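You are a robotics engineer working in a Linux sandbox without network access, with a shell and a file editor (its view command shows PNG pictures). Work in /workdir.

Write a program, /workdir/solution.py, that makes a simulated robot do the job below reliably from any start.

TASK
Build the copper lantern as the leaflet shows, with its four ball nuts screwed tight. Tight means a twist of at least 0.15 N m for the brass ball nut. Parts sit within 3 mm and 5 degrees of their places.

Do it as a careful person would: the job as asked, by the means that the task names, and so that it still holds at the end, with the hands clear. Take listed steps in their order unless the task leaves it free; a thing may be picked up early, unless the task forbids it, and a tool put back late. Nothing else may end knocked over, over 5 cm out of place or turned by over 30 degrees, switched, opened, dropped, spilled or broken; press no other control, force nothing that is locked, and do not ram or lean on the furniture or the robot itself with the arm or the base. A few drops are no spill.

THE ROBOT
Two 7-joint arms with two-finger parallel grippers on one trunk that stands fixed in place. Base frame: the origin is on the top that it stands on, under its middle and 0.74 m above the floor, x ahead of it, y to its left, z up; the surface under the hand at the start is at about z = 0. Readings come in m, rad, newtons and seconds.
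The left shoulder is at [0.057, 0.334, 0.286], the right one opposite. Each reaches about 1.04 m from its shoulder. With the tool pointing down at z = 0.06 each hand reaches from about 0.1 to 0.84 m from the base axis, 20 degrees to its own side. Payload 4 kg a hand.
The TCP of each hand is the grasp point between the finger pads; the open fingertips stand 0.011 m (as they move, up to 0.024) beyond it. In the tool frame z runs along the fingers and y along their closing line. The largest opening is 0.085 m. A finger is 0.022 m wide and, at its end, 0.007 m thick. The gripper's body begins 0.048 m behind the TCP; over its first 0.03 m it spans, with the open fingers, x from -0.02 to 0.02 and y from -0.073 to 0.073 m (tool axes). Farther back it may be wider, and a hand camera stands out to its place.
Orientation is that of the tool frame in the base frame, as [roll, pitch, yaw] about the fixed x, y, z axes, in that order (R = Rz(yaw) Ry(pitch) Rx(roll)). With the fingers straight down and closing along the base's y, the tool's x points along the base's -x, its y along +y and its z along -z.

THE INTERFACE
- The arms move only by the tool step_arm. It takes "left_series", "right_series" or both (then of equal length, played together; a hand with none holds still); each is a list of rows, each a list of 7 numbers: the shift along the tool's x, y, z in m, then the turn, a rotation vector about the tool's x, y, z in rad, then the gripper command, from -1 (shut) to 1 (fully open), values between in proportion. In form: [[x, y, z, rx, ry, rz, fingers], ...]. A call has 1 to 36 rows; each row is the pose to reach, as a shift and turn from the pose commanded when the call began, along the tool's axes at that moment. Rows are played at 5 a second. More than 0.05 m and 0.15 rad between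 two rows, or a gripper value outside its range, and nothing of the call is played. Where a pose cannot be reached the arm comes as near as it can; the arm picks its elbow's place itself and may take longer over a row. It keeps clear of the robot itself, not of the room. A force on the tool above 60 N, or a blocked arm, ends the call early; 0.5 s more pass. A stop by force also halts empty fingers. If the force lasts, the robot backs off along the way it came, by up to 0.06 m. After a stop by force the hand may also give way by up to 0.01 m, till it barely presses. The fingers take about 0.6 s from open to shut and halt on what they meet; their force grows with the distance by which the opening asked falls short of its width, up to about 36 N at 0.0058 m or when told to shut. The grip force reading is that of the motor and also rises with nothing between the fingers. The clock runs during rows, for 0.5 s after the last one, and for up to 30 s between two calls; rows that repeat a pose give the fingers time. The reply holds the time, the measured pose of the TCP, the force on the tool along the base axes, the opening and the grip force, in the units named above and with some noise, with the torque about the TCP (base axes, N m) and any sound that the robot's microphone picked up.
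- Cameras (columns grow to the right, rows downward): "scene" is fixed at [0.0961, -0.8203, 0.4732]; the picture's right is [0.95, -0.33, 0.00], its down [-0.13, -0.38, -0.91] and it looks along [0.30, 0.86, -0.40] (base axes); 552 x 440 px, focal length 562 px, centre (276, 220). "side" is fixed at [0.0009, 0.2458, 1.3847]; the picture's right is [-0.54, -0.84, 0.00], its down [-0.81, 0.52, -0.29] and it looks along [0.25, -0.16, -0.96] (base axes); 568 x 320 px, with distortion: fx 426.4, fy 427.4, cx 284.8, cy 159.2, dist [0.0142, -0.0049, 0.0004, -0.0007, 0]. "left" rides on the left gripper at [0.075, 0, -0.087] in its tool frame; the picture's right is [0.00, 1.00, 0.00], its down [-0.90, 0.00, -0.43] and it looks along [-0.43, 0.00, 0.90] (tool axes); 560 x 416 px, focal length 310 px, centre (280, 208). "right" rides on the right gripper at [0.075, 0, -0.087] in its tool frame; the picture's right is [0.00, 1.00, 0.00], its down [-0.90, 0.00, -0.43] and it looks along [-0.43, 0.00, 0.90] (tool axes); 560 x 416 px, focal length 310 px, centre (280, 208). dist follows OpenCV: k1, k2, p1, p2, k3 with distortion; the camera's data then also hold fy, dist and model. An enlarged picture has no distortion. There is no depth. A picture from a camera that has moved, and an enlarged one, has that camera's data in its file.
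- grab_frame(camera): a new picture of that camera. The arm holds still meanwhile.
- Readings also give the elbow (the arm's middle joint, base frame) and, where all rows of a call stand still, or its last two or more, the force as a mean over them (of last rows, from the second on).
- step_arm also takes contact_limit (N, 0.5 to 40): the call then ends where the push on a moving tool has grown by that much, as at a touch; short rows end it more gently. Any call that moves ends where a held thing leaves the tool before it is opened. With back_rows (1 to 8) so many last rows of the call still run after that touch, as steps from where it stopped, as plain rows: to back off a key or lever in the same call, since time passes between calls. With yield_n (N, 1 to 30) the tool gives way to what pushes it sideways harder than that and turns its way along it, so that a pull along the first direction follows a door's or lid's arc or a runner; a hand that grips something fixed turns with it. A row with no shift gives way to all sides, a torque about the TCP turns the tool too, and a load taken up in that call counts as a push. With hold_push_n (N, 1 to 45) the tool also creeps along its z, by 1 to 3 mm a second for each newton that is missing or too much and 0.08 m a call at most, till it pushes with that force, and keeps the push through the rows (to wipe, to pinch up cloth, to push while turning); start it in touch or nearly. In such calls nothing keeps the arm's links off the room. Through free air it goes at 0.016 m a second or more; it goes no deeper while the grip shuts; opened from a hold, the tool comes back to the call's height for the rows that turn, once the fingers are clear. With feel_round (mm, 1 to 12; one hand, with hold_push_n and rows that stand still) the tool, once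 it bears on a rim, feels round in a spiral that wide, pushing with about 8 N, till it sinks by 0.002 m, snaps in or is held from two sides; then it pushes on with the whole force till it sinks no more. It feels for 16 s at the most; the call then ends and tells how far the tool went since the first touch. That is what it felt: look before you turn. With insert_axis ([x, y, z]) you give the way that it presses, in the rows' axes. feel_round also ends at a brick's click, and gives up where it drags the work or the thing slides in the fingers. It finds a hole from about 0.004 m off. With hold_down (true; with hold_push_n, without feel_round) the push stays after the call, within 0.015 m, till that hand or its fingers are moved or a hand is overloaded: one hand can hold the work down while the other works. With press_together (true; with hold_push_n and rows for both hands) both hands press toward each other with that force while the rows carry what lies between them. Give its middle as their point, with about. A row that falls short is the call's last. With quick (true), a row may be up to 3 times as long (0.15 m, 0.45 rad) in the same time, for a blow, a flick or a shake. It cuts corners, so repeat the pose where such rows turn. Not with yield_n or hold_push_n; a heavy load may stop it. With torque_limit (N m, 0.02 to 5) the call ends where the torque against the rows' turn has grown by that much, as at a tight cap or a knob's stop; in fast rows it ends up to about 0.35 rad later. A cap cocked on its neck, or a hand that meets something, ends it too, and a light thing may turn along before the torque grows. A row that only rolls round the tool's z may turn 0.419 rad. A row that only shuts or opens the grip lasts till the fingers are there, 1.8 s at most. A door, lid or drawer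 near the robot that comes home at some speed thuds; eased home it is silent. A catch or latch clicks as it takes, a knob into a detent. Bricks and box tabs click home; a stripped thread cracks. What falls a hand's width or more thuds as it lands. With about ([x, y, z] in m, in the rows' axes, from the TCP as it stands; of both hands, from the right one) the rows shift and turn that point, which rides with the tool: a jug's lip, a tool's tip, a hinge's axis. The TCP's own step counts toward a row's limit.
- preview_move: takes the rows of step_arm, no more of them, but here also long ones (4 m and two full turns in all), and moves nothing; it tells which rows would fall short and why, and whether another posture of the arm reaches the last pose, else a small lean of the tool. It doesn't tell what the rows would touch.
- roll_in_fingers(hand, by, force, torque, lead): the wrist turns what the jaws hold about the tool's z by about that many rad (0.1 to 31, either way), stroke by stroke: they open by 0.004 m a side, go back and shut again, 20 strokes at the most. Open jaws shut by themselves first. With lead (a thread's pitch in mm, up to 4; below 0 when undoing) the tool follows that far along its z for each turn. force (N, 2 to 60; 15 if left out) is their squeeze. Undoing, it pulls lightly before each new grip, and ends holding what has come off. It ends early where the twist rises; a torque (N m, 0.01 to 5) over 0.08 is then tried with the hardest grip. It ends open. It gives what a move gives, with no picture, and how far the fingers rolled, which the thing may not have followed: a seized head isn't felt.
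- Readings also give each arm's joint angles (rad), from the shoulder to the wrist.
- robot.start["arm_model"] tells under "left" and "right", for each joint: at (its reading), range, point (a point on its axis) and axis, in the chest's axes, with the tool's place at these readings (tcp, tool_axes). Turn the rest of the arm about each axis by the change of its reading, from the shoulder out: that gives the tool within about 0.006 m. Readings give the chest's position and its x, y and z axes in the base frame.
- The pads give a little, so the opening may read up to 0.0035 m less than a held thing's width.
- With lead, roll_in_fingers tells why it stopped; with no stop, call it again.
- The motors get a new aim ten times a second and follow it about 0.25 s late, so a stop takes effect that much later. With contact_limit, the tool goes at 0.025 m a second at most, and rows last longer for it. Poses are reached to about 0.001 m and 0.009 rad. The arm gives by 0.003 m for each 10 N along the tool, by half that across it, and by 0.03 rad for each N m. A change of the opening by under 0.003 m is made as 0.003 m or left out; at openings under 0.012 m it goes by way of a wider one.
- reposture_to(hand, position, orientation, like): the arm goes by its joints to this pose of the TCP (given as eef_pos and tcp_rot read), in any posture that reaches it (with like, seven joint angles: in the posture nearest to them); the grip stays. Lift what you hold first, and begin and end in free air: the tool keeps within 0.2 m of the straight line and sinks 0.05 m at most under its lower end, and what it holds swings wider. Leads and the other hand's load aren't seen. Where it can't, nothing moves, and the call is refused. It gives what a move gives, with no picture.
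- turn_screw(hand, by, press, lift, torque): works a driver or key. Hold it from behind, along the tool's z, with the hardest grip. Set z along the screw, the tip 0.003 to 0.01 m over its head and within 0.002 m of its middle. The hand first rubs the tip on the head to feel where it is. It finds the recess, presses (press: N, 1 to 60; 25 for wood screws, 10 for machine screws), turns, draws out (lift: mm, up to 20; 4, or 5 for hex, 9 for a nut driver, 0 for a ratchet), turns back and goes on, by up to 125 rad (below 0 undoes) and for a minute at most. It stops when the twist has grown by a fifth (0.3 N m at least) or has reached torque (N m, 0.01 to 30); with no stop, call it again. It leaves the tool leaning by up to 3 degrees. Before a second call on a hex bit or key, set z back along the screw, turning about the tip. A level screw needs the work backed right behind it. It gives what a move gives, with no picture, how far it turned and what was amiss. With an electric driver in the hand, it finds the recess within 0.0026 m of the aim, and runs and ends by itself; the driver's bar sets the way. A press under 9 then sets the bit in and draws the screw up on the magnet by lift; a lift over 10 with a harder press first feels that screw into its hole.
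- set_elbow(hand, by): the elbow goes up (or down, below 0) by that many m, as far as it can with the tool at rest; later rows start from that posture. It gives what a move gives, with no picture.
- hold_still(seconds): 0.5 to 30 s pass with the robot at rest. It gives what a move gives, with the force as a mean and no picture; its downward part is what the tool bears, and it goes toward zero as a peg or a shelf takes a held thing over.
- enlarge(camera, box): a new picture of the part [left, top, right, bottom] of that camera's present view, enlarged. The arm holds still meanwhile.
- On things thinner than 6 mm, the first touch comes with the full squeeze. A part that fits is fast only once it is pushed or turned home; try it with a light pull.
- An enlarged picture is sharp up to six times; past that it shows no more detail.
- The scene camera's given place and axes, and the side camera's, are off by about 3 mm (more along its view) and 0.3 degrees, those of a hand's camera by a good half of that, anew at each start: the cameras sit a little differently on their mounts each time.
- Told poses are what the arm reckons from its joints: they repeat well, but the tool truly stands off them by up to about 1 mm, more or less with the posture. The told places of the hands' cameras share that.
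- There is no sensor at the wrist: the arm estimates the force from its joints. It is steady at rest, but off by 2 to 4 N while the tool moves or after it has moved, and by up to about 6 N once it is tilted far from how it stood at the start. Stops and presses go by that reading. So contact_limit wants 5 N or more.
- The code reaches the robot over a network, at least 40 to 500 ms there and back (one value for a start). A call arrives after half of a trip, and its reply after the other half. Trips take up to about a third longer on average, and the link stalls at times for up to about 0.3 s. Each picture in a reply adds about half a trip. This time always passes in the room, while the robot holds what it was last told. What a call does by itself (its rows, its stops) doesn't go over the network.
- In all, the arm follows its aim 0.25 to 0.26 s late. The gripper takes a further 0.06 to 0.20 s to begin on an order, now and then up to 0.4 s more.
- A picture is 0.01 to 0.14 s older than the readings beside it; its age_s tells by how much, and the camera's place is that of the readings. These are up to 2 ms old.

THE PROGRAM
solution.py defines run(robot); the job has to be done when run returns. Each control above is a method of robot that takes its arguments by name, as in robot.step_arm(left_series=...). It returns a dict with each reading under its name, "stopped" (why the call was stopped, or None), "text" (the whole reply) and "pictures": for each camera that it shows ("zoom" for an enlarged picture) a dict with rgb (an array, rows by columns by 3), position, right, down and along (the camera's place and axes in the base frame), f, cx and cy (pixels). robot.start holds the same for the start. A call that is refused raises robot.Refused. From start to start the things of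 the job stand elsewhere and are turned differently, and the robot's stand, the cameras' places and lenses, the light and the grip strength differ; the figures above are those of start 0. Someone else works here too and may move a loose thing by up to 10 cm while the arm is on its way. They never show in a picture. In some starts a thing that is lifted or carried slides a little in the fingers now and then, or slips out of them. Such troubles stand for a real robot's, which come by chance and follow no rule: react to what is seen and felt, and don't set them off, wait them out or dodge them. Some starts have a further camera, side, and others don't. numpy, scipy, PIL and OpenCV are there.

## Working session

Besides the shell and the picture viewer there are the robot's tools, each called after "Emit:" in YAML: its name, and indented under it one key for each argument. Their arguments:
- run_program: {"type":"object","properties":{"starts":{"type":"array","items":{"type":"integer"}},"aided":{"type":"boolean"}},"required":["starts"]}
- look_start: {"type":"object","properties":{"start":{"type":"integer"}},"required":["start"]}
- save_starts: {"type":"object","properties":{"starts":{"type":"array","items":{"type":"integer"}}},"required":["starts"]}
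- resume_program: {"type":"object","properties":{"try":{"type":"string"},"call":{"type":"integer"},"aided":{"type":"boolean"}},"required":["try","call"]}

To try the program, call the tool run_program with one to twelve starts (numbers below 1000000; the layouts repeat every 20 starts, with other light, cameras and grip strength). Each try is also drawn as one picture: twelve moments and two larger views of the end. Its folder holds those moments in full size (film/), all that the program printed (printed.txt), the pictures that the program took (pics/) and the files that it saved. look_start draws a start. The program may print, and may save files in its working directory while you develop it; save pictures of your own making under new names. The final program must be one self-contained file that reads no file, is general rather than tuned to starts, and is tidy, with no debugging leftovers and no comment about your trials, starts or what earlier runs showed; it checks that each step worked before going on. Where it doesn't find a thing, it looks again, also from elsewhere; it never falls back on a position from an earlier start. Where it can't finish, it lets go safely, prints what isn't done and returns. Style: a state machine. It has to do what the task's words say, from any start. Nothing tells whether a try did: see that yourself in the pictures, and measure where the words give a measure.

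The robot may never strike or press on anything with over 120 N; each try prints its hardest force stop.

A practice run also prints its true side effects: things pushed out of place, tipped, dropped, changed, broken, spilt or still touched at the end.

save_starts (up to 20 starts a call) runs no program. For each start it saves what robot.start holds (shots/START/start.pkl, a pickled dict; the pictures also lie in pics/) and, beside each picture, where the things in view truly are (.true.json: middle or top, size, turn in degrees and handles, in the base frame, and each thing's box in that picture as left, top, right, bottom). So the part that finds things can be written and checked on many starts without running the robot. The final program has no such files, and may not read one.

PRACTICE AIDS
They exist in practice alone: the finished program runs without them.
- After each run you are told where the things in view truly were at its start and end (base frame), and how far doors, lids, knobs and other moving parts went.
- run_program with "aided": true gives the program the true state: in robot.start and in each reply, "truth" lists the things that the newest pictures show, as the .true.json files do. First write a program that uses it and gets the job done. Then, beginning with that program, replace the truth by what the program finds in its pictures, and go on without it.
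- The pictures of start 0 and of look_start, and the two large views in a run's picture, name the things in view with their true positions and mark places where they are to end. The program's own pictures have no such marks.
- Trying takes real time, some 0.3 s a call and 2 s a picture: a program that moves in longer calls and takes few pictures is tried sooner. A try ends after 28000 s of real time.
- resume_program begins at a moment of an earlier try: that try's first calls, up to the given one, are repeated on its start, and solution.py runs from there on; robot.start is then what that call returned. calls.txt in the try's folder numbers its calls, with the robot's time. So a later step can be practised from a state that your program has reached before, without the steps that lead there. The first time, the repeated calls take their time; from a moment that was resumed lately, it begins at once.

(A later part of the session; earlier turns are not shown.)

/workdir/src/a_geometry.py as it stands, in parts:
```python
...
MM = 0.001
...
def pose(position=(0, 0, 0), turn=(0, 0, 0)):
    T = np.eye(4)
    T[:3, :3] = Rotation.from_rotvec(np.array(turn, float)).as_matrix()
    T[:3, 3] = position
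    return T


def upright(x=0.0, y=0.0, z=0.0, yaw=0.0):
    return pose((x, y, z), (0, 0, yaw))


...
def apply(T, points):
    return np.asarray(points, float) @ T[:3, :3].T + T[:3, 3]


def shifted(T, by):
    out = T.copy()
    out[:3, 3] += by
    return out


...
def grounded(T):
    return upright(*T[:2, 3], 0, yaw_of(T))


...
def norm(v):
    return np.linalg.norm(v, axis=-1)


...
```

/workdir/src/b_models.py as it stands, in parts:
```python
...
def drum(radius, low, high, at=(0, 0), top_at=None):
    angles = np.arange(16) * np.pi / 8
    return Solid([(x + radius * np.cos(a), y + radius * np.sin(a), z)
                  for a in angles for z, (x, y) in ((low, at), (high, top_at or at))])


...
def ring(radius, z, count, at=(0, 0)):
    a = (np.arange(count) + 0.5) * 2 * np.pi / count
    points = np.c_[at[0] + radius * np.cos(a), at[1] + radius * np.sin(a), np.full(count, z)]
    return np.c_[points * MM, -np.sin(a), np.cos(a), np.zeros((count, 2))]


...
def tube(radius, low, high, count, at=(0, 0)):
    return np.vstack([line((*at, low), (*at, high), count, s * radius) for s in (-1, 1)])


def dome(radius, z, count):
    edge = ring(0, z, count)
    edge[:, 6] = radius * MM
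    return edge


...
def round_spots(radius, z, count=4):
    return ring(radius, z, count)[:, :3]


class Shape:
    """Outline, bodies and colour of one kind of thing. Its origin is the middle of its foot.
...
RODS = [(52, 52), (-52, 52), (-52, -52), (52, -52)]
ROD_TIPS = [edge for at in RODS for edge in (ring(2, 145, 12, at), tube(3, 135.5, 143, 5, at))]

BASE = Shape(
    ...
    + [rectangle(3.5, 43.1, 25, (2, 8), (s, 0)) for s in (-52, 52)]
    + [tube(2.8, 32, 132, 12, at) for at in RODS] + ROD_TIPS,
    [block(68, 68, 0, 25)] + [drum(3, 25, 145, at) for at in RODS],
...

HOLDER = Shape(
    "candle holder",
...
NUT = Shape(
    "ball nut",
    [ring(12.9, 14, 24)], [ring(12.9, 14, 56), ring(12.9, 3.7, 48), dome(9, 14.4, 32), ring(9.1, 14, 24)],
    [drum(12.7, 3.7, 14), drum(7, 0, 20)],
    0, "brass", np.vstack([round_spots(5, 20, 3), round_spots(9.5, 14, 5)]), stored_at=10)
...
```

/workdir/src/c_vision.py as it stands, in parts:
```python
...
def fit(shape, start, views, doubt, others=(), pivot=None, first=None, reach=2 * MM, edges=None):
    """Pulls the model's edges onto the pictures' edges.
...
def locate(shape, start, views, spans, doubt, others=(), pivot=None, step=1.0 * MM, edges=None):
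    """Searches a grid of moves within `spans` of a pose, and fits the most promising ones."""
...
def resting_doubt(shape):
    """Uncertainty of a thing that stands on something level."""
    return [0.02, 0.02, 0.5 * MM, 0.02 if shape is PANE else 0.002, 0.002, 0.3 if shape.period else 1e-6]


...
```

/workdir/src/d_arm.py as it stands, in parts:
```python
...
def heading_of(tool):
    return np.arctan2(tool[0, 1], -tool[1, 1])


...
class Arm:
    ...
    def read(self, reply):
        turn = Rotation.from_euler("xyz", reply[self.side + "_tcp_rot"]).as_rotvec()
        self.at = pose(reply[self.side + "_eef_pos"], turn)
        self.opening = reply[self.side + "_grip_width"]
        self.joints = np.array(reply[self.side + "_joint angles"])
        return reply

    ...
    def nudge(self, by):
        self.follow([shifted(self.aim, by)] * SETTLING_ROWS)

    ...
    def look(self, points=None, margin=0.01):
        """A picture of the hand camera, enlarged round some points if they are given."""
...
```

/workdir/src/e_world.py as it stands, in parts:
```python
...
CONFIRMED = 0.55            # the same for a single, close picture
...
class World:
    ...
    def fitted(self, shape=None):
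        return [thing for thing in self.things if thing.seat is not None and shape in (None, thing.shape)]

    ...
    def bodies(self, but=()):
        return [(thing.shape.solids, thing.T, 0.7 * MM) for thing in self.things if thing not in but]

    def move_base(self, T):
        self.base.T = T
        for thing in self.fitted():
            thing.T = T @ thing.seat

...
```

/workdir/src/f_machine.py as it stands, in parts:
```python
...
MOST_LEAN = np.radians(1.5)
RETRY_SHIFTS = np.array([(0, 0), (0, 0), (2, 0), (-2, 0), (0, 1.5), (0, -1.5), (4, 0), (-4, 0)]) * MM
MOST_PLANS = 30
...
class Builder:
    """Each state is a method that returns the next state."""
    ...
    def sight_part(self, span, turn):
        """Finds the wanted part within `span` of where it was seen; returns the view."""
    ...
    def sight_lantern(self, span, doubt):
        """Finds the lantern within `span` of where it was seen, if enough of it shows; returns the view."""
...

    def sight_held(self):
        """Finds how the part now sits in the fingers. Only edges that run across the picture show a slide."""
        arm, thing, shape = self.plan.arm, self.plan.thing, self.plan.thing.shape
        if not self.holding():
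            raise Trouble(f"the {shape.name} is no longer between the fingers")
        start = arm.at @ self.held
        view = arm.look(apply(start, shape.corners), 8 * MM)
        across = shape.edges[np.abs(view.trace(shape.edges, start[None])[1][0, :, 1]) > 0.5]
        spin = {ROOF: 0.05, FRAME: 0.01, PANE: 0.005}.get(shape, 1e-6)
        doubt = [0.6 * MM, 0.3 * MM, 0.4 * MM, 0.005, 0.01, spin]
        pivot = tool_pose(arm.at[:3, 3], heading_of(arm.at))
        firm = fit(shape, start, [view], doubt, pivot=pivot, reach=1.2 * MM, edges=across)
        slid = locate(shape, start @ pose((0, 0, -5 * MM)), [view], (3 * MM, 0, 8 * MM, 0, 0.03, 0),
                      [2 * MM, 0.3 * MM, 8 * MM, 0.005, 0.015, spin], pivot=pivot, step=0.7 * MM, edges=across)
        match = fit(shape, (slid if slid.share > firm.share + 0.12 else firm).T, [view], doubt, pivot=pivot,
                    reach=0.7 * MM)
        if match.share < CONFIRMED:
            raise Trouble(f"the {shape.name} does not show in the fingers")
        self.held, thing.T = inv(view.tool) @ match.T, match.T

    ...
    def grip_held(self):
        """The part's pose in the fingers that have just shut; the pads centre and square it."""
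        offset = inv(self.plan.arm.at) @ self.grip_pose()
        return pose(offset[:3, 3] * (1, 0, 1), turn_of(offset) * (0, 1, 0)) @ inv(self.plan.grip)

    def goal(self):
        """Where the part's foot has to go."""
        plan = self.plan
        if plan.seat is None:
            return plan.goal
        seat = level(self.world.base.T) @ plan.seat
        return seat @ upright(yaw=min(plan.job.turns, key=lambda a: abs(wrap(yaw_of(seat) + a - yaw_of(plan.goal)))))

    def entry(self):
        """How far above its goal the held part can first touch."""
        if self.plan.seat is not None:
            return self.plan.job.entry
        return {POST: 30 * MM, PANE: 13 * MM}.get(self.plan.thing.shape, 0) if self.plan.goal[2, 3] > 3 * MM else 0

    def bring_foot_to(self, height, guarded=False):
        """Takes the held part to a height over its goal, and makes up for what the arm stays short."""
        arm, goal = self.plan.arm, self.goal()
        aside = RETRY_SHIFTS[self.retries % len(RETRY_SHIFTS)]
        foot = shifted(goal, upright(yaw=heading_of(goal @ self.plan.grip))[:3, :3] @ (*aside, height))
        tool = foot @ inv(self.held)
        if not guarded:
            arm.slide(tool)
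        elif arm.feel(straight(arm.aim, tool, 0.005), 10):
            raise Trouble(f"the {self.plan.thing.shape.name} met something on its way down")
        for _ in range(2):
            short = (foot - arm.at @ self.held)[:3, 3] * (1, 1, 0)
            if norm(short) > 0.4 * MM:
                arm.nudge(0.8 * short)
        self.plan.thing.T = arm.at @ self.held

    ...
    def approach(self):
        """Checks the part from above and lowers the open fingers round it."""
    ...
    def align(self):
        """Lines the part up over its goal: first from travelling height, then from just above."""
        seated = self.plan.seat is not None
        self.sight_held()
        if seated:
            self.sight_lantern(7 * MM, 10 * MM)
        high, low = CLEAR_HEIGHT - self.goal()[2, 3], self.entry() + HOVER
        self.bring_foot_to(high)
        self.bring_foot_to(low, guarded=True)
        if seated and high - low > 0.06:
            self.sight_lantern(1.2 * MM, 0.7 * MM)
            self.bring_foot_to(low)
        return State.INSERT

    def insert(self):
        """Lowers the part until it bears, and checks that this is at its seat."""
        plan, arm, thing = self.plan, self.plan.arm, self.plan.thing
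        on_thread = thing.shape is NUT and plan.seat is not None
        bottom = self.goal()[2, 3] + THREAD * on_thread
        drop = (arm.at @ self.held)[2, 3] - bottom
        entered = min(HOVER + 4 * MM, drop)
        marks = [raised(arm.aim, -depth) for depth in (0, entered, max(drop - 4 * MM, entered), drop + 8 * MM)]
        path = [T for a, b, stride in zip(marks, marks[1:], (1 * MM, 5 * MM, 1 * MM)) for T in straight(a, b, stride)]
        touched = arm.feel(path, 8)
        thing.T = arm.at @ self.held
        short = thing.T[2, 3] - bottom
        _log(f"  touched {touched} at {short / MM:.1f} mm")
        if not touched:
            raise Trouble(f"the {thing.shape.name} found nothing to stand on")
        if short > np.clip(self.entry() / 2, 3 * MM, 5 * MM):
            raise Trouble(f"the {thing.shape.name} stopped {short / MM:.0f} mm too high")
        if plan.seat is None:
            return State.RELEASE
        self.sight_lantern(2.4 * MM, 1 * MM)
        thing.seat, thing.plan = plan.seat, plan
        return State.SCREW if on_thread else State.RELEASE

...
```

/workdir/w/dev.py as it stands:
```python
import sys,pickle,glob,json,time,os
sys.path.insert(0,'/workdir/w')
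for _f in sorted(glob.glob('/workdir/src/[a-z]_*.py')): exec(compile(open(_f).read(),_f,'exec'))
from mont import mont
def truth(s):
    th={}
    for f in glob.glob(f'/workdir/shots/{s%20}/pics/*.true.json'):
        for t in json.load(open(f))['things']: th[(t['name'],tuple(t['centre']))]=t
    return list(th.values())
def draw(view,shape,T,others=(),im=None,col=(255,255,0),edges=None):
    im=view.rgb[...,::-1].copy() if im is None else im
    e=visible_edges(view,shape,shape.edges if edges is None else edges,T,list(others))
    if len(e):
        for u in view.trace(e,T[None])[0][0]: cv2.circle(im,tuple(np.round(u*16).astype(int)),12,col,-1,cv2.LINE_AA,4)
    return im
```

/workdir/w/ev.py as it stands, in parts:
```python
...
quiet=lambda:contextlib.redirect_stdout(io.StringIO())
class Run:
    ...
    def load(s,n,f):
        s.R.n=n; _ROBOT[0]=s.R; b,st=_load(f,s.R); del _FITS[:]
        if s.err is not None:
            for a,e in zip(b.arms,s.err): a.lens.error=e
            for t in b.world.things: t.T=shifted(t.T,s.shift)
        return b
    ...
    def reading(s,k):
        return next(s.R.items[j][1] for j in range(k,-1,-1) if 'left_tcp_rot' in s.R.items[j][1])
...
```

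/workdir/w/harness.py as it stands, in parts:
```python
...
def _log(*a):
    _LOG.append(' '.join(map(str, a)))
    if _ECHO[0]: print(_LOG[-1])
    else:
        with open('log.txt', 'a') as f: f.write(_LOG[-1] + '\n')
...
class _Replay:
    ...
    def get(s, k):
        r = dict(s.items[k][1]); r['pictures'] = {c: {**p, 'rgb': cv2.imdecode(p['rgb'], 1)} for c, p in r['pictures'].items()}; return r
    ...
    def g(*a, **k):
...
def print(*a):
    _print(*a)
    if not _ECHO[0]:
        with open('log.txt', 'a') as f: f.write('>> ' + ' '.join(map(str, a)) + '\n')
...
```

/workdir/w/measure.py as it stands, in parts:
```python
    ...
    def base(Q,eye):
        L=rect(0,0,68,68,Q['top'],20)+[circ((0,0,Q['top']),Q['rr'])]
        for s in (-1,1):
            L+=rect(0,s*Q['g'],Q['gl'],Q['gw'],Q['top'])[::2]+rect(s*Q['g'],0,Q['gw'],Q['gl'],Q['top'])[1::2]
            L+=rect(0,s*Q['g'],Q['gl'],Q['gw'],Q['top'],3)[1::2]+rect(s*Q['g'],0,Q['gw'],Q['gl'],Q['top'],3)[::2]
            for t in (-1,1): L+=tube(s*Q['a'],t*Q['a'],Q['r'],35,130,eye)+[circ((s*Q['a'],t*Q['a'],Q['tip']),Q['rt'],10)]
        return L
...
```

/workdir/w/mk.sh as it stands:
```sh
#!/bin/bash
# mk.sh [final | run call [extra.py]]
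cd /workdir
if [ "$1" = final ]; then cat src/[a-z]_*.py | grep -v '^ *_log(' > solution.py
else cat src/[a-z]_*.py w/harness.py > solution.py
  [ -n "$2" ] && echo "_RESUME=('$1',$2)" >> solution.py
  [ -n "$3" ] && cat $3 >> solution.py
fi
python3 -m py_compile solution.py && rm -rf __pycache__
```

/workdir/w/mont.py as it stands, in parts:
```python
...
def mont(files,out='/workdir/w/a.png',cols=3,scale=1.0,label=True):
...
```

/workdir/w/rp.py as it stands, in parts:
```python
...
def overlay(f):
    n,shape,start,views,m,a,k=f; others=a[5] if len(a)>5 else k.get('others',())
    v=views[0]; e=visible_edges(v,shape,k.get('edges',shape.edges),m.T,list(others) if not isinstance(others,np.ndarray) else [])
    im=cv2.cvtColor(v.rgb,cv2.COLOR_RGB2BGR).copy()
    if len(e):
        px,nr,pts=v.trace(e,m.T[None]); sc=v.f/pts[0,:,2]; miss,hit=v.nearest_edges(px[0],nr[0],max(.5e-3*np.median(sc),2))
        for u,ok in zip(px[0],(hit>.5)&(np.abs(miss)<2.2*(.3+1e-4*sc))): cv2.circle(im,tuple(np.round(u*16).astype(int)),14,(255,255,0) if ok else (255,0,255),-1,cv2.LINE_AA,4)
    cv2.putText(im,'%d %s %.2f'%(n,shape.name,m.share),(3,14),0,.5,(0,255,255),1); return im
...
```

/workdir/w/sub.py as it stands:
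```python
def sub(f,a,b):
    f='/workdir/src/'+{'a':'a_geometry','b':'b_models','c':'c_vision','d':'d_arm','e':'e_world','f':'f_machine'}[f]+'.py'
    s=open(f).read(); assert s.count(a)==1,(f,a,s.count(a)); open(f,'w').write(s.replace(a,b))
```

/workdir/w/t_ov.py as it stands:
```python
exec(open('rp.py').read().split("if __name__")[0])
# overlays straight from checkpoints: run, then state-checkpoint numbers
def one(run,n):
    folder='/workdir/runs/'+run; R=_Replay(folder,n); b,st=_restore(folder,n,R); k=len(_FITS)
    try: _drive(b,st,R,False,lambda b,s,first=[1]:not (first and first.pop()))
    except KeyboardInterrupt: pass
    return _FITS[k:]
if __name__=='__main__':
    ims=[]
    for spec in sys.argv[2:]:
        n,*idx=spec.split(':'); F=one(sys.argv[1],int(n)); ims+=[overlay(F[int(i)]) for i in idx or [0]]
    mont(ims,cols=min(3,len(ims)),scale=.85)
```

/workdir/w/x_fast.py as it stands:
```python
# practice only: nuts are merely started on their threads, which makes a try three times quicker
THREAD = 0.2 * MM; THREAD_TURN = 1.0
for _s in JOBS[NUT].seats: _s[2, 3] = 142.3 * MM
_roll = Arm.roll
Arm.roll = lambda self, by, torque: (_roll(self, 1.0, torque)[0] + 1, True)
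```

```bash
cd /workdir/w; python3 lg.py 018_start21 130 160 | cut -c1-200; python3 lg.py 018_start29 448 465 | cut -c1-200;  python3 lg.py 017_start18 320 340 | cut -c1-200
```

```text
#130 t=306 APPROACH post left cost 0.5 lean 0 [350.4 144.3 10.2]
 #132 l post 0.97/153 [0.1 0.2 -0.2] [0 2 0]
#135 t=320 GRASP
 #136 l post 0.97/153 [-0.3 0.2 -0.1] [0 1 0]
#137 t=323 CARRY
#139 t=329 ALIGN
 #140 fit post 0.29/68 [2.9 0.2 -0.0] [-1 25 0]  TRUE post(226,-144,208 y-102 t1)
 #140 l post 0.93/71 [-0.8 0.6 11.6] [-6 -11 0]
 #140 fit post 0.95/127 [-0.0 0.0 -0.0] [-0 -0 0]
 #141 l lantern 0.91/565 [-0.9 0.5 0.0] [-1 -0 1]
#147 t=340 INSERT
 #149 row 9 (left hand): touch
 touched True at 0.2 mm
 #150 l lantern 0.91/383 [-0. 0.0 -0.2] [-1 -0 -3]  TRUE post(226,-143,76 y-103 t0)
#150 t=350 RELEASE
#153 t=356 CHECK
 #154 l lantern 0.91/529 [0.4 -0.0 -0.0] [-1 0 0]
 #155 l post 0.98/154 [0.0 0.5 -0.1] [0 3 -0]
 #155 l post 0.96/156 [0.0 0.5 4.4] [0 3 -0]
 off [-0.5 0.2 0.1] 0.22760358935925204
#155 t=356 CHOOSE
#156 t=356 APPROACH post left cost 0.5 lean 0 [355.8 40.3 10.1]
 #158 l post 0.95/153 [-0.2 -0.2 -0.2] [0 2 0]
 #448 l roof 0.95/178 [-0.0 0.3 -0.6] [0 -0 -1]
#450 t=984 CARRY
#452 t=991 ALIGN
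 #453 fit roof 0.42/84 [1.5 0.2 -0.1] [-0 11 -1]  TRUE roof(357,-42,207 y-88 t1)
 #453 l roof 0.94/85 [0.2 0.3 -0.6] [-3 5 -2]
 #453 fit roof 0.97/153 [0.2 0.6 0.0] [-9 3 -13]
 #454 l lantern 0.90/372 [-0.3 -0.7 -0.6] [-2 -0 -2]
#456 t=996 INSERT
 #457 row 20 (right hand): touch
 touched True at 0.5 mm
 #458 l lantern 0.91/273 [0.2 0.3 -0.5] [-2 0 -1]  TRUE roof(355,-42,166 y-89 t0)
#458 t=1001 RELEASE
#461 t=1007 CHECK
 #462 l lantern 0.92/294 [0.0 -0.1 -0.3] [-2 1 -0]
 #463 l roof 0.97/214 [-0.8 -0.6 -0.5] [0 -0 1]
 #463 l roof 0.97/214 [-0.8 -0.5 4.3] [0 -0 1]
 off [-0.6 -0.8 0.6] 0.05573466766301185
#463 t=1007 CHOOSE
#463 t=1007 FINISH
>> The lantern is built.
#321 t=669 CARRY
#323 t=677 ALIGN
 #324 fit pane 0.06/42 [-0.0 0. -0.1] [-0 6 0]  TRUE pane(346,-8,214 y80 t0)
 #324 l pane 1.00/42 [0.6 0.0 10.4] [-0 4 0]
 #324 fit pane 1.00/82 [0.0 0.0 -0.0] [-0 0 -0]
 #325 l lantern 0.81/504 [0.0 0.3 0.4] [0 2 5]
 #329 l lantern 0.81/361 [-0.0 0.1 -0.0] [0 1 0]  TRUE pane(347,-9,85 y80 t0)
#330 t=689 INSERT
 #331 row 21 (right hand): touch
 touched True at 0.3 mm
 #332 l lantern 0.80/347 [-0.2 0.1 -0.2] [1 1 -1]  TRUE pane(347,-8,69 y80 t0)
#332 t=694 RELEASE
#335 t=700 CHECK
 #336 l lantern 0.83/605 [0.1 -0.1 0.3] [0 1 0]
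 #337 l pane 0.96/87 [-0.1 -0.6 -0.4] [6 -1 2]
 #337 l pane 0.84/98 [-12.4 -0.0 10.3] [-1 -98 4]
 off [-0.3 0.0 0.4] 0.4132532728464361
 #337 l pane 0.87/85 [-0.2 -0.2 -0.4] [1 -3 5]
 #337 l pane 0.98/100 [0.3 0.1 -0.7] [-6 -2 0]
 #337 l pane 0.99/75 [-0.5 -0.1 -0.5] [1 -6 -3]
 #337 l pane 0.94/116 [-0.3 0.0 -0.5] [-1 -2 -3]
#337 t=700 CHOOSE
#339 t=706 APPROACH top frame left cost 1.2 lean 0 [469.2 158.2 11.2]
```

```bash
cd /workdir/w; python3 - <<'E'
import re,numpy as np
np.set_printoptions(precision=2,suppress=True)
R=[]
for l in open('o1.txt'):
    v=[np.array(x.split(),float) for x in re.findall(r'\[(.*?)\]',l)]; bz=float(l.split()[-1]); R.append(np.r_[v[1],v[2],v[3],bz,l.split()[2]=='l'])
R=np.array(R); R=R[R[:,6]+R[:,7]<1]
for ax in (0,1):
    A=np.c_[R[:,ax],R[:,2+ax],np.ones(len(R))]; c=np.linalg.lstsq(A,R[:,4+ax],rcond=None)[0]; print(c,(A@c-R[:,4+ax]).std(), 'rod sd',R[:,ax].std(),R[:,ax].mean())
z=R[:,6]+R[:,7]; print(z.mean(),z.std(),z.min(),z.max())
print(np.corrcoef(z,np.hypot(R[:,0]-R[:,2],R[:,1]-R[:,3]))[0,1], np.corrcoef(R[:,0],R[:,7])[0,1])
E
cat > t_tip2.py <<'E'
exec(open('ev.py').read())
TIP=Shape('rod tip',[ring(2,145,24),tube(3,136.5,143,8)],[],[drum(3,130,144)])
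ims=[]
for run,n in (('018_start32',410),('017_start10',365),('018_start25',355),('017_start22',407),('018_start24',366),('017_start19',373)):
    r=Run(run); f=[c[2] for c in r.cks if c[0]==n and c[1]=='ALIGN'][0]; b=r.load(n,f)
    with quiet():
        b.sight_held(); v0=_FITS[-1][3][0]; ims.append(overlay(_FITS[-1])); v=b.sight_lantern(7*MM,10*MM); rod=grounded(b.goal())
        m=locate(TIP,rod,[v0],(2*MM,2*MM,0,0,0,0),[3*MM,3*MM,1e-5,1e-6,1e-6,1e-6],[(NUT.solids,b.plan.thing.T,.7*MM)],step=.7*MM)
    o=overlay(_FITS[-1]); ims[-1]=np.where((o!=v0.rgb).any(2)[...,None]&(np.arange(416)<140)[:,None,None],o,ims[-1]) if o.shape==v0.rgb.shape else o
mont(ims,cols=3,scale=1)
E
python3 t_tip2.py; grep -n "def overlay" -A14 rp.py
```

```text
[ 0.63  0.15 -0.38] 0.35459905638674183 rod sd 0.4080030416485395 0.04421052631578946
[0.97 0.32 0.03] 0.31465724405167805 rod sd 0.3044162480511879 -0.037894736842105266
-0.5800000000000001 0.24000000000000002 -1.2 0.0
-0.1107189145257889 -0.40315576061565583
11:def overlay(f):
12-    n,shape,start,views,m,a,k=f; others=a[5] if len(a)>5 else k.get('others',())
13-    v=views[0]; e=visible_edges(v,shape,k.get('edges',shape.edges),m.T,list(others) if not isinstance(others,np.ndarray) else [])
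14-    im=cv2.cvtColor(v.rgb,cv2.COLOR_RGB2BGR).copy()
15-    if len(e):
16-        px,nr,pts=v.trace(e,m.T[None]); sc=v.f/pts[0,:,2]; miss,hit=v.nearest_edges(px[0],nr[0],max(.5e-3*np.median(sc),2))
17-        for u,ok in zip(px[0],(hit>.5)&(np.abs(miss)<2.2*(.3+1e-4*sc))): cv2.circle(im,tuple(np.round(u*16).astype(int)),14,(255,255,0) if ok else (255,0,255),-1,cv2.LINE_AA,4)
18-    cv2.putText(im,'%d %s %.2f'%(n,shape.name,m.share),(3,14),0,.5,(0,255,255),1); return im
19-if __name__=='__main__':
20-    a=sys.argv; b=replay(a[1],int(a[2]),int(a[3])); want=[int(x) for x in a[4:]]
21-    ims=[overlay(f) for f in _FITS if f[0] in want]
22-    if ims: mont(ims,cols=min(3,len(ims)))
```

View /workdir/w/a.png

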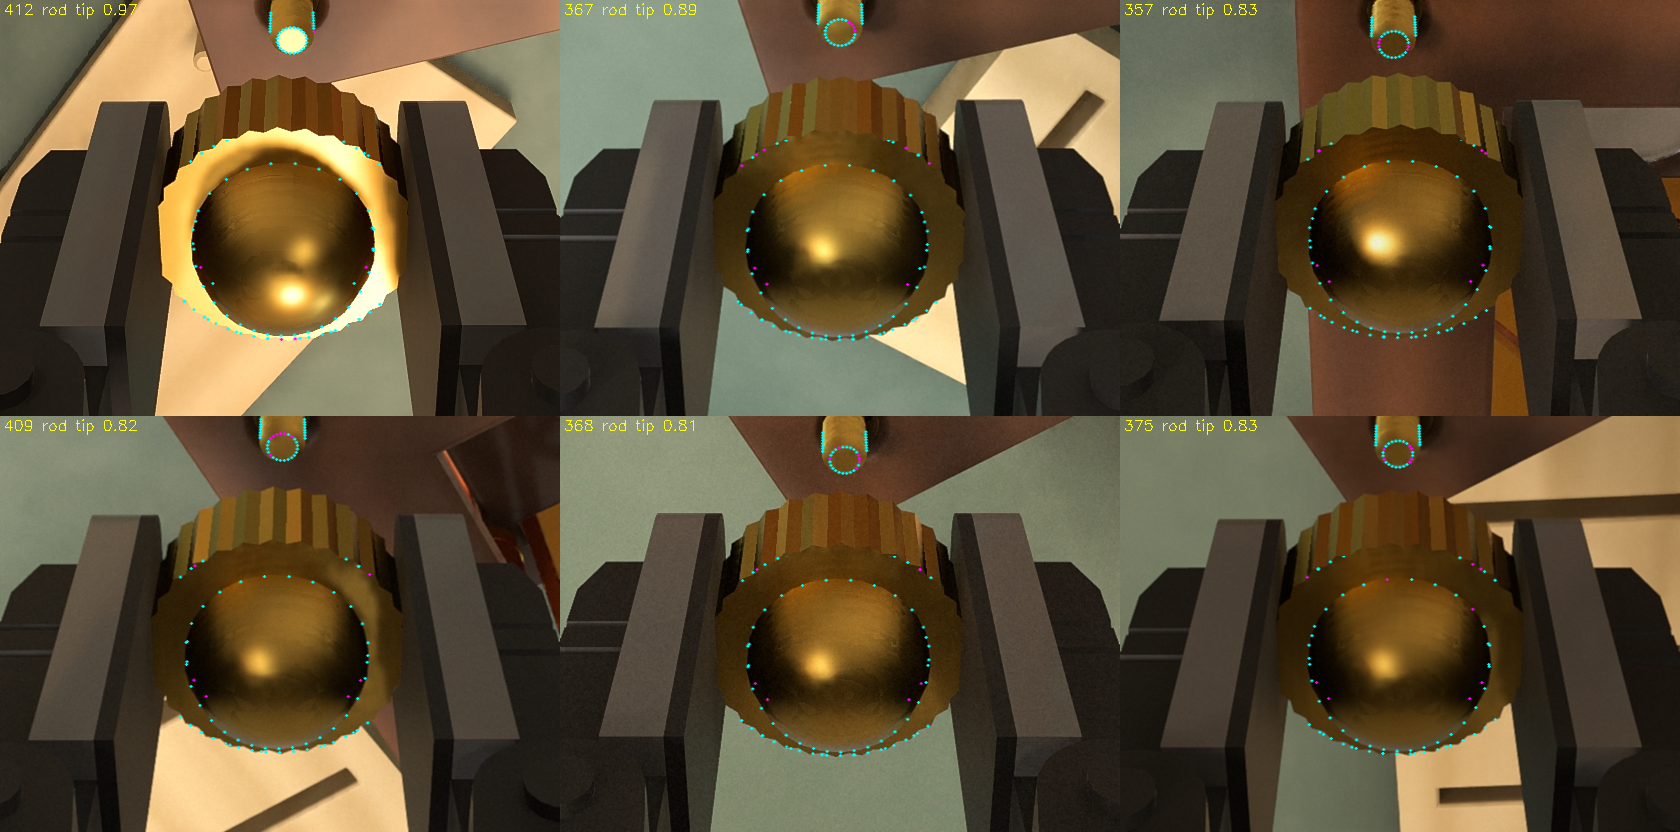

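```bash
cd /workdir/w; cat > t_mz.py <<'E'
exec(open('ev.py').read())
runs=sorted(os.path.basename(f) for a in sys.argv[1:] for f in glob.glob('/workdir/runs/%s*'%a))
D={}
for run in runs:
    r=Run(run)
    for i,(n,st,f) in enumerate(r.cks):
        if st!='APPROACH' or [c[1] for c in r.cks[i+1:i+3]]!=['GRASP','CARRY']: continue
        b=r.load(n,f)
        with quiet():
            b.approach(); v0=_FITS[0][3][0]; T0=b.plan.thing.T; v1=b.sight_part(.004,.04); T1=b.plan.thing.T; sh=b.plan.thing.shape
            oth=b.world.bodies(but=[b.plan.thing]); d=resting_doubt(sh); d[2]=.005
            m=fit(sh,T1,[v0,v1],d,oth,reach=.0008)
            z=np.round(m.T[2,3]/(sh.stored_at or 1))*sh.stored_at
            A=upright(yaw=heading_of(v1.tool))[:3,:3]
            row=[(m.T[2,3]-z)*1e3,(T1[2,3]-z)*1e3,(T0[2,3]-z)*1e3,(A.T@(T1-m.T)[:3,3])[0]*1e3,(A.T@(T1-m.T)[:3,3])[1]*1e3]
            if sh is NUT:
                for e in (ring(12.9,14,56),ring(12.9,3.7,48),dome(9,14.4,32),ring(9.1,14,24)):
                    q=fit(sh,m.T,[v0,v1],[1e-5,1e-5,.003,1e-6,1e-6,1e-6],oth,reach=.0008,edges=e); row+=[(q.T[2,3]-z)*1e3]
        D.setdefault(sh.name,[]).append(row)
for k,v in D.items(): print(k,len(v),'z joint, z near, z far, near-joint x y',np.median(v,0),np.std(v,0))
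E
python3 t_mz.py 018; python3 - <<'E'
import json,glob
for t in json.load(open(glob.glob('/workdir/shots/0/pics/*scene.true.json')[0])) if glob.glob('/workdir/shots/0/pics/*scene.true.json') else []:
    print(t)
E
```

```text
candle holder 12 z joint, z near, z far, near-joint x y [ 0.19  0.01 -0.05 -0.15 -0.  ] [0.27 0.18 0.17 0.17 0.08]
tea light 13 z joint, z near, z far, near-joint x y [ 0.35  0.09 -0.13 -0.24 -0.02] [0.29 0.33 0.17 0.28 0.1 ]
post 48 z joint, z near, z far, near-joint x y [ 0.3   0.23  0.03 -0.15 -0.05] [0.52 0.23 0.23 0.37 0.13]
pane 48 z joint, z near, z far, near-joint x y [-0.01 -0.07 -0.31 -0.26 -0.02] [0.32 0.32 0.33 0.4  0.33]
top frame 12 z joint, z near, z far, near-joint x y [-0.34 -0.29 -0.37 -0.25  0.03] [0.37 0.2  0.14 0.33 0.14]
ball nut 58 z joint, z near, z far, near-joint x y [ 1.15  0.22 -0.04 -0.74  0.01  1.07  1.54  0.91  1.38] [0.42 0.2  0.18 0.38 0.1  0.41 0.61 0.41 0.48]
roof 11 z joint, z near, z far, near-joint x y [ 1.02  0.84  0.33 -0.15 -0.05] [0.28 0.15 0.13 0.26 0.25]
time_s
things
```

```bash
cd /workdir/w; cat > /tmp/e.py <<'E'
import sys; sys.path.insert(0,'/workdir/w')
from sub import sub
sub('b','''    [ring(12.9, 14, 24)], [ring(12.9, 14, 56), ring(12.9, 3.7, 48), dome(9, 14.4, 32), ring(9.1, 14, 24)],
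    [drum(12.7, 3.7, 14), drum(7, 0, 20)],
    0, "brass", np.vstack([round_spots(5, 20, 3), round_spots(9.5, 14, 5)]), stored_at=10)''',
'''    [ring(12.9, 15, 24)], [ring(12.9, 15, 56), ring(12.9, 5, 48), dome(9, 15.2, 32), ring(9.1, 15, 24)],
    [drum(12.7, 5, 15), drum(7, 0, 21)],
    0, "brass", np.vstack([round_spots(5, 21, 3), round_spots(9.5, 15, 5)]), stored_at=10)''')
E
python3 /tmp/e.py; sed -i 's/^            if sh is NUT:$/            if sh is ROOF:\n                for e in (rectangle(39.15, 39.15, 8, (18, 18)), ring(6, 73, 24), ring(9, 70, 20), ring(9, 58, 20),np.vstack(VENTS)):\n                    q=fit(sh,m.T,[v0,v1],[1e-5,1e-5,.003,1e-6,1e-6,1e-6],oth,reach=.0012,edges=e); row+=[(q.T[2,3]-z)*1e3]\n            if sh is NUT:/; s/(ring(12.9,14,56),ring(12.9,3.7,48),dome(9,14.4,32),ring(9.1,14,24))/(ring(12.9,15,56),ring(12.9,5,48),dome(9,15.2,32),ring(9.1,15,24))/; s/^        b=r.load(n,f)$/        b=r.load(n,f)\n        if b.plan.thing.shape not in (NUT,ROOF): continue/' t_mz.py; head -8 rp.py; python3 t_mz.py 018 017; python3 - <<'E'
import json,glob
for t in json.load(open(glob.glob('/workdir/shots/0/pics/*scene.true.json')[0]))['things']: print({k:v for k,v in t.items() if k!='box'})
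E
```

```text
"""replay: rp.py run ck_call last_call [calls to draw...]"""
exec(open('/workdir/w/dev.py').read())
exec(compile(open('/workdir/w/harness.py').read(),'harness','exec')); _ECHO[0]=True
def replay(run,first,last):
    folder='/workdir/runs/'+run; R=_Replay(folder,first)
    if first: b,st=_restore(folder,first,R)
    else: b,st=Builder(R),State.SURVEY
    try: _drive(b,st,R,False,lambda b,s:R.n>=last)
ball nut 118 z joint, z near, z far, near-joint x y [ 0.16 -0.39 -0.23 -0.45  0.    0.03  0.35  0.18  0.43] [0.42 0.19 0.23 0.34 0.1  0.41 0.59 0.41 0.47]
roof 23 z joint, z near, z far, near-joint x y [ 1.16  0.83  0.38 -0.41 -0.04  0.86  1.23  1.11  1.1   1.25] [0.3  0.13 0.13 0.31 0.22 0.19 0.35 0.36 0.4  0.34]
{'name': 'lantern base', 'centre': [0.329, 0.056, 0.073], 'size': [0.136, 0.136, 0.145], 'yaw': 99.0, 'tilt': 0, 'foot_top_z': [0.0, 0.145]}
{'name': 'copper candle holder', 'centre': [0.145, -0.097, 0.018], 'size': [0.047, 0.047, 0.036], 'yaw': -161.0, 'tilt': 0, 'foot_top_z': [0.0, 0.036]}
{'name': 'white tea light', 'centre': [0.454, -0.17, 0.01], 'size': [0.038, 0.038, 0.019], 'yaw': -106.0, 'tilt': 0, 'foot_top_z': [0.0, 0.019]}
{'name': 'copper post', 'centre': [0.315, 0.357, 0.06], 'size': [0.015, 0.015, 0.1], 'yaw': -74.0, 'tilt': 0, 'foot_top_z': [0.01, 0.11]}
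{'name': 'amber pane', 'centre': [0.323, -0.072, 0.061], 'size': [0.084, 0.005, 0.11], 'yaw': 5.0, 'tilt': 0, 'foot_top_z': [0.006, 0.116]}
{'name': 'copper post', 'centre': [0.329, 0.307, 0.06], 'size': [0.015, 0.015, 0.1], 'yaw': -74.0, 'tilt': 0, 'foot_top_z': [0.01, 0.11]}
{'name': 'amber pane', 'centre': [0.327, -0.12, 0.061], 'size': [0.084, 0.005, 0.11], 'yaw': 5.0, 'tilt': 0, 'foot_top_z': [0.006, 0.116]}
{'name': 'copper post', 'centre': [0.344, 0.257, 0.06], 'size': [0.015, 0.015, 0.1], 'yaw': -74.0, 'tilt': 0, 'foot_top_z': [0.01, 0.11]}
{'name': 'amber pane', 'centre': [0.331, -0.167, 0.061], 'size': [0.084, 0.005, 0.11], 'yaw': 5.0, 'tilt': 0, 'foot_top_z': [0.006, 0.116]}
{'name': 'copper post', 'centre': [0.359, 0.207, 0.06], 'size': [0.015, 0.015, 0.1], 'yaw': -74.0, 'tilt': 0, 'foot_top_z': [0.01, 0.11]}
{'name': 'amber pane', 'centre': [0.335, -0.215, 0.061], 'size': [0.084, 0.005, 0.11], 'yaw': 5.0, 'tilt': 0, 'foot_top_z': [0.006, 0.116]}
{'name': 'walnut top frame', 'centre': [0.483, 0.249, 0.017], 'size': [0.132, 0.132, 0.01], 'yaw': -92.0, 'tilt': 0, 'foot_top_z': [0.012, 0.022]}
{'name': 'copper pyramid roof', 'centre': [0.362, -0.366, 0.037], 'size': [0.078, 0.078, 0.073], 'yaw': -163.0, 'tilt': 0, 'foot_top_z': [0.0, 0.073]}
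{'name': 'brass ball nut', 'centre': [0.173, 0.088, 0.012], 'size': [0.026, 0.026, 0.023], 'yaw': 20.0, 'tilt': 0, 'foot_top_z': [0.0, 0.023]}
{'name': 'brass ball nut', 'centre': [0.369, 0.425, 0.012], 'size': [0.026, 0.026, 0.023], 'yaw': -49.0, 'tilt': 0, 'foot_top_z': [0.0, 0.023]}
{'name': 'brass ball nut', 'centre': [0.152, 0.288, 0.012], 'size': [0.026, 0.026, 0.023], 'yaw': -127.0, 'tilt': 0, 'foot_top_z': [0.0, 0.023]}
```

```bash
cd /workdir/w; cat > /tmp/e.py <<'E'
import sys; sys.path.insert(0,'/workdir/w')
from sub import sub
sub('b','''HOLDER = Shape(''','''ROD_TIP = Shape("rod tip", [ring(2, 145, 24), tube(3, 136.5, 143, 8)], [], [drum(3, 130, 144)])

HOLDER = Shape(''')
sub('b','ROD_TIPS = [edge for at in RODS for edge in (ring(2, 145, 12, at), tube(3, 135.5, 143, 5, at))]\n','')
sub('b','''    + [tube(2.8, 32, 132, 12, at) for at in RODS] + ROD_TIPS,''','''    + [edge for at in RODS for edge in (tube(2.8, 32, 132, 12, at), tube(3, 135.5, 143, 5, at), ring(2, 145, 12, at))],''')
sub('f','''    def sight_held(self):''','''    def sight_rod(self):
        """Takes the lantern's place from the very rod that the nut goes on, as the frame has play on the rods."""
        world, rod = self.world, grounded(self.goal())
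        view = self.plan.arm.look(apply(rod, ROD_TIP.corners))
        match = locate(ROD_TIP, rod, [view], (2 * MM, 2 * MM, 0, 0, 0, 0), [3 * MM] * 2 + [1e-6] * 4,
                       [(NUT.solids, self.plan.thing.T, 0.7 * MM)], step=0.7 * MM)
        if match.share > CONFIRMED and match.count > 20:
            world.move_base(shifted(grounded(world.base.T), (match.T - rod)[:3, 3]))

    def sight_held(self):''')
sub('f','''            self.sight_lantern(7 * MM, 10 * MM)
        high''','''            self.sight_lantern(7 * MM, 10 * MM)
        if seated and self.plan.thing.shape is NUT:
            self.sight_rod()
        high''')
sub('f','''        for _ in range(2):
            short = (foot - arm.at @ self.held)[:3, 3] * (1, 1, 0)
            if norm(short) > 0.4 * MM:
                arm.nudge(0.8 * short)
        self.plan.thing.T''','''        short = (foot - arm.at @ self.held)[:3, 3] * (1, 1, 0)
        if guarded and norm(short) > 0.4 * MM:
            arm.nudge(0.6 * short)
        self.plan.thing.T''')
sub('f','start @ pose((0, 0, -5 * MM)), [view], (3 * MM, 0, 8 * MM, 0, 0.03, 0),\n                      [2 * MM, 0.3 * MM, 8 * MM,','start @ pose((0, 0, -9 * MM)), [view], (3 * MM, 0, 12 * MM, 0, 0.03, 0),\n                      [2 * MM, 0.3 * MM, 12 * MM,')
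E
python3 /tmp/e.py; cat > t_rod2.py <<'E'
exec(open('ev.py').read())
runs=sorted(os.path.basename(f) for a in sys.argv[1:] for f in glob.glob('/workdir/runs/%s*'%a))
def model(rk,zk,zl,rd,zd):
    NUT.edges=np.vstack([ring(rk,zk,24),ring(rk,zk,56),ring(rk,zl,48),dome(rd,zd,32),ring(rd+.1,zk,24)])
M=[(12.9,14,3.7,9,14.4),(12.9,15,5,9,15.2),(12.8,15,5,8.95,15.2),(12.85,14.6,4.6,8.97,14.8)]
D=[[] for m in M]
for run in runs:
    r=Run(run)
    for i,(n,st,f) in enumerate(r.cks):
        if st!='GRASP' or [c[1] for c in r.cks[i+1:i+5]]!=['CARRY','ALIGN','INSERT','SCREW']: continue
        for m,d in zip(M,D):
            model(*m); b=r.load(n,f)
            with quiet():
                b.plan.thing.T[2,3]=np.round(b.plan.thing.T[2,3]*100)/100
                b.sight_part(.004,.04); s0=_FITS[-1][4].share; z0=b.plan.thing.T[2,3]
                b.plan.arm.read(r.reading(r.cks[i+1][0])); held=b.grip_held()
                b=r.load(*r.cks[i+2][::2]); b.held=held; b.sight_held(); s1=_FITS[-1][4].share; dh=(b.held-held)[:3,3]; b.sight_lantern(7*MM,10*MM); b.sight_rod(); g=b.goal()
                A=upright(yaw=heading_of(b.plan.arm.at))[:3,:3]; b.plan.arm.read(r.reading(r.cks[i+4][0]-1)); foot=b.plan.arm.at@b.held
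            d.append(np.r_[A.T@(foot[:3,3]-(*g[:2,3],.1425))*1e3,s0,s1,z0*1e3,dh*1e3])
for m,d in zip(M,D):
    d=np.array(d); ok=d[:,2]<.9; print(m,len(d),np.median(d,0),'sd',d[ok].std(0),'z',np.sort(d[:,2])[[0,-3,-2,-1]])
E
time python3 t_rod2.py 018
```

```text
(12.9, 14, 3.7, 9, 14.4) 48 [-0.29  0.02 -0.63  0.96  0.96  0.21 -0.04  0.02  0.03] sd [0.5  0.39 0.24 0.03 0.03 2.46 0.28 0.07 0.22] z [-1.23 -0.15 -0.15  1.67]
(12.9, 15, 5, 9, 15.2) 48 [ 0.35  0.01 -0.95  0.96  0.93 -0.31  0.25  0.03 -0.2 ] sd [0.54 0.4  0.24 0.03 0.03 2.47 0.27 0.07 0.21] z [-1.59 -0.55 -0.5   1.38]
(12.8, 15, 5, 8.95, 15.2) 48 [ 0.75  0.01 -0.36  0.96  0.93  0.2   0.25  0.03 -0.24] sd [0.54 0.41 0.24 0.03 0.03 2.46 0.27 0.07 0.2 ] z [-1.    0.02  0.06  1.9 ]
(12.85, 14.6, 4.6, 8.97, 14.8) 48 [ 0.55  0.01 -0.26  0.97  0.94  0.26  0.32  0.03 -0.32] sd [0.52 0.41 0.24 0.03 0.04 2.45 0.28 0.07 0.21] z [-0.89  0.14  0.23  2.07]
real	1m0.615s
user	0m59.749s
sys	0m1.016s
```

```bash
cd /workdir/w; cat > /tmp/e.py <<'E'
import sys; sys.path.insert(0,'/workdir/w')
from sub import sub
sub('b','''    [ring(12.9, 15, 24)], [ring(12.9, 15, 56), ring(12.9, 5, 48), dome(9, 15.2, 32), ring(9.1, 15, 24)],
    [drum(12.7, 5, 15), drum(7, 0, 21)],
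    0, "brass", np.vstack([round_spots(5, 21, 3), round_spots(9.5, 15, 5)]), stored_at=10)''',
'''    [ring(12.9, 14.4, 24)], [ring(12.9, 14.4, 56), ring(12.9, 4.3, 48), dome(9, 14.7, 32), ring(9.1, 14.4, 24)],
    [drum(12.7, 4.3, 14.4), drum(7, 0, 20)],
    0, "brass", np.vstack([round_spots(5, 20, 3), round_spots(9.5, 14, 5)]), stored_at=10)''')
sub('f','''        if match.share > CONFIRMED and match.count > 20:
            world.move_base(shifted(grounded(world.base.T), (match.T - rod)[:3, 3]))
''','''        world.move_base(shifted(grounded(world.base.T), (match.T - rod)[:3, 3] * (match.share > CONFIRMED)))
''')
sub('f','if short > np.clip(self.entry() / 2, 3 * MM, 5 * MM):','if short > (0.6 * MM if on_thread else np.clip(self.entry() / 2, 3 * MM, 5 * MM)):')
sub('f','[(0, 0), (0, 0), (2, 0), (-2, 0), (0, 1.5), (0, -1.5), (4, 0), (-4, 0)]','[(0, 0), (0, 0), (1, 0), (-1, 0), (0, 1), (0, -1), (2.5, 0), (-2.5, 0)]')
E
python3 /tmp/e.py; f=$(grep -l "left the tool" ../runs/01[2-8]*/log.txt); echo $f; grep -n -B8 -A22 "left the tool" $f | head -60 | cut -c1-200
```

```text
../runs/012_start0/log.txt
164-  off [-0.45  0.29 -0.37] 0.003636057522543881
165-#233 t=468 CHOOSE
166-  #234 preview_move: left hand would fall short: row 6, 7, 8, 9, 10, 11, 12, 13, 14 (row 6: joint 6, 7 at its end (1 is at the shoulder); short by 0.003 m and 0.349 rad; another posture of the arm
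167-#235 t=468 APPROACH pane left cost 0.5 lean 0  [ 326.7  -121.68    5.97]
168-  #237 locate pane 0.97/116 d [-0.04 -1.92  0.16] [0.97 0.07 8.92]
169-#240 t=481 GRASP
170-  #241 locate pane 0.95/112 d [ 0.14  0.74 -0.33] [ -6.92  -0.18 -13.34]
171-#243 t=484 CARRY
172:  #244 step_arm: stopped in row 8 (left hand): the held thing left the tool; the commanded pose is now the measured one
173:>> CARRY: left arm: stopped in row 8 (left hand): the held thing left the tool; the commanded pose is now the measured one
174-#244 t=486 RECOVER
175-#246 t=489 SURVEY
176-  #266 fit lantern 0.75/2225 d [ 0.17 -0.33 -0.21] [ 0.21  0.01 -0.82]
177-  #266 fit lantern 0.76/2224 d [ 0.02 -0.01 -0.03] [ 0.24 -0.04  0.6 ]
178-  #266 fit lantern 0.73/2207 d [ 0.02 -0.04 -0.02] [ 0.23 -0.05  0.67]
179-  #266 fit lantern 0.73/2212 d [-0.01 -0.01 -0.07] [ 0.28 -0.11  0.47]
180-  #266 fit lantern 0.73/2234 d [ 0.02 -0.03 -0.03] [ 0.25 -0.04  0.59]
181-#266 t=526 CHOOSE
182-#268 t=544 APPROACH pane left cost 0.5 lean 0  [ 334.8  -215.76    6.07]
183-  #270 locate pane 0.98/116 d [ 0.56  0.7  -0.46] [ 1.09 -0.53 -6.69]
184-#273 t=561 GRASP
185-  #274 locate pane 1.00/100 d [ 0.29 -0.08  0.56] [0.99 0.6  4.84]
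186-#276 t=564 CARRY
187-#278 t=570 ALIGN
188-  #279 fit pane 0.97/67 d [-0.6  -0.16  0.2 ] [ 1.86 -2.51 -0.23]
189-  #279 locate pane 0.99/67 d [-2.41 -0.2  -1.94] [  2.03 -13.7   -0.04]
190-  #280 locate lantern 0.83/566 d [-0.09  0.57  0.64] [-0.46  0.58  1.03]
191-  #285 locate lantern 0.79/384 d [ 0.52 -0.04 -0.04] [-0.4  -0.05  3.59]
192-#288 t=587 INSERT
193-  #289 step_arm: stopped in row 19 (left hand): the force on the tool changed by as much as was asked
194-  touched True at 0.2 mm
195-  #290 locate lantern 0.78/369 d [-0.65 -0.15  0.16] [ 0.41 -1.69 -5.53]
```

```bash
cd /workdir/w; python3 - <<'E'
import pickle,numpy as np
f=open('../runs/012_start0/rec.pkl','rb')
try:
    while True:
        k,name,r=pickle.load(f)
        if 241<=k<=246: print(k,name,r['clock'],r.get('left_eef_pos'),r.get('left_grip_width'),r.get('stopped'))
        if 248<=k<=266 and r.get('truth') and r['pictures']: print(k,[(t['centre'],t['tilt']) for t in r['truth'] if 'pane' in t['name']])
except EOFError: pass
E
./mk.sh "" "" w/x_fast.py
```

```text
Traceback (most recent call last):
  File "<stdin>", line 6, in <module>
KeyError: 'clock'
```

```bash
cd /workdir/w; python3 - <<'E'
import pickle,numpy as np
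f=open('../runs/012_start0/rec.pkl','rb')
try:
    while True:
        k,name,r=pickle.load(f)
        if 241<=k<=246: print(k,name,r.get('clock'),r.get('left_eef_pos'),r.get('left_grip_width'),r.get('stopped'))
        if 248<=k<=266 and r.get('truth') and r['pictures']: print(k,[(t['centre'],t['tilt']) for t in r['truth'] if 'pane' in t['name']])
except EOFError: pass
E
```

```text
241 enlarge None None None None
242 step_arm 482.7 [0.3281, -0.1202, 0.1075] 0.0208 None
243 step_arm 484.4 [0.3281, -0.1201, 0.1075] 0.0048 None
244 step_arm 486.4 [0.3273, -0.1195, 0.2074] 0.0 stopped in row 8 (left hand): the held thing left the tool; the commanded pose is now the measured one
245 step_arm 488.2 [0.3273, -0.1197, 0.2074] 0.0208 None
246 step_arm 489.4 [0.3272, -0.1196, 0.2136] 0.0208 None
249 [([0.336, 0.004, 0.069], 0), ([0.328, -0.122, 0.061], 3), ([0.331, -0.167, 0.061], 0), ([0.335, -0.215, 0.061], 0)]
251 [([0.336, 0.004, 0.069], 0), ([0.328, -0.122, 0.061], 3), ([0.331, -0.167, 0.061], 0), ([0.335, -0.215, 0.061], 0)]
253 [([0.336, 0.004, 0.069], 0), ([0.328, -0.122, 0.061], 3), ([0.331, -0.167, 0.061], 0), ([0.335, -0.215, 0.061], 0)]
255 [([0.336, 0.004, 0.069], 0), ([0.328, -0.122, 0.061], 3), ([0.331, -0.167, 0.061], 0), ([0.335, -0.215, 0.061], 0)]
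258 [([0.336, 0.004, 0.069], 0), ([0.328, -0.122, 0.061], 3), ([0.331, -0.167, 0.061], 0), ([0.335, -0.215, 0.061], 0)]
260 [([0.336, 0.004, 0.069], 0), ([0.328, -0.122, 0.061], 3), ([0.331, -0.167, 0.061], 0), ([0.335, -0.215, 0.061], 0)]
262 [([0.336, 0.004, 0.069], 0), ([0.328, -0.122, 0.061], 3), ([0.331, -0.167, 0.061], 0), ([0.335, -0.215, 0.061], 0)]
264 [([0.336, 0.004, 0.069], 0), ([0.328, -0.122, 0.061], 3), ([0.331, -0.167, 0.061], 0), ([0.335, -0.215, 0.061], 0)]
266 [([0.336, 0.004, 0.069], 0), ([0.328, -0.122, 0.061], 3), ([0.331, -0.167, 0.061], 0), ([0.335, -0.215, 0.061], 0)]
```

```bash
cd /workdir/w; cat x_fast.py > x_fast2.py; cat >> x_fast2.py <<'E'
_bring = Builder.bring_foot_to
def _b2(self, height, guarded=False):
    k = len(self.world.fitted(NUT))
    if self.plan.thing.shape is NUT and self.plan.seat is not None and self.retries == 0 and k == 1:
        a = self.world.base.T[0, 3] * 1e4; r = 1.5 + (a * 7) % 1.5; RETRY_SHIFTS[0] = r * MM * np.array([np.cos(a), np.sin(a)]); _log('  FORCED', RETRY_SHIFTS[0] * 1e3)
    try: _bring(self, height, guarded)
    finally: RETRY_SHIFTS[0] = 0
Builder.bring_foot_to = _b2
E
./mk.sh "" "" w/x_fast2.py
```

```text
(no output)
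```

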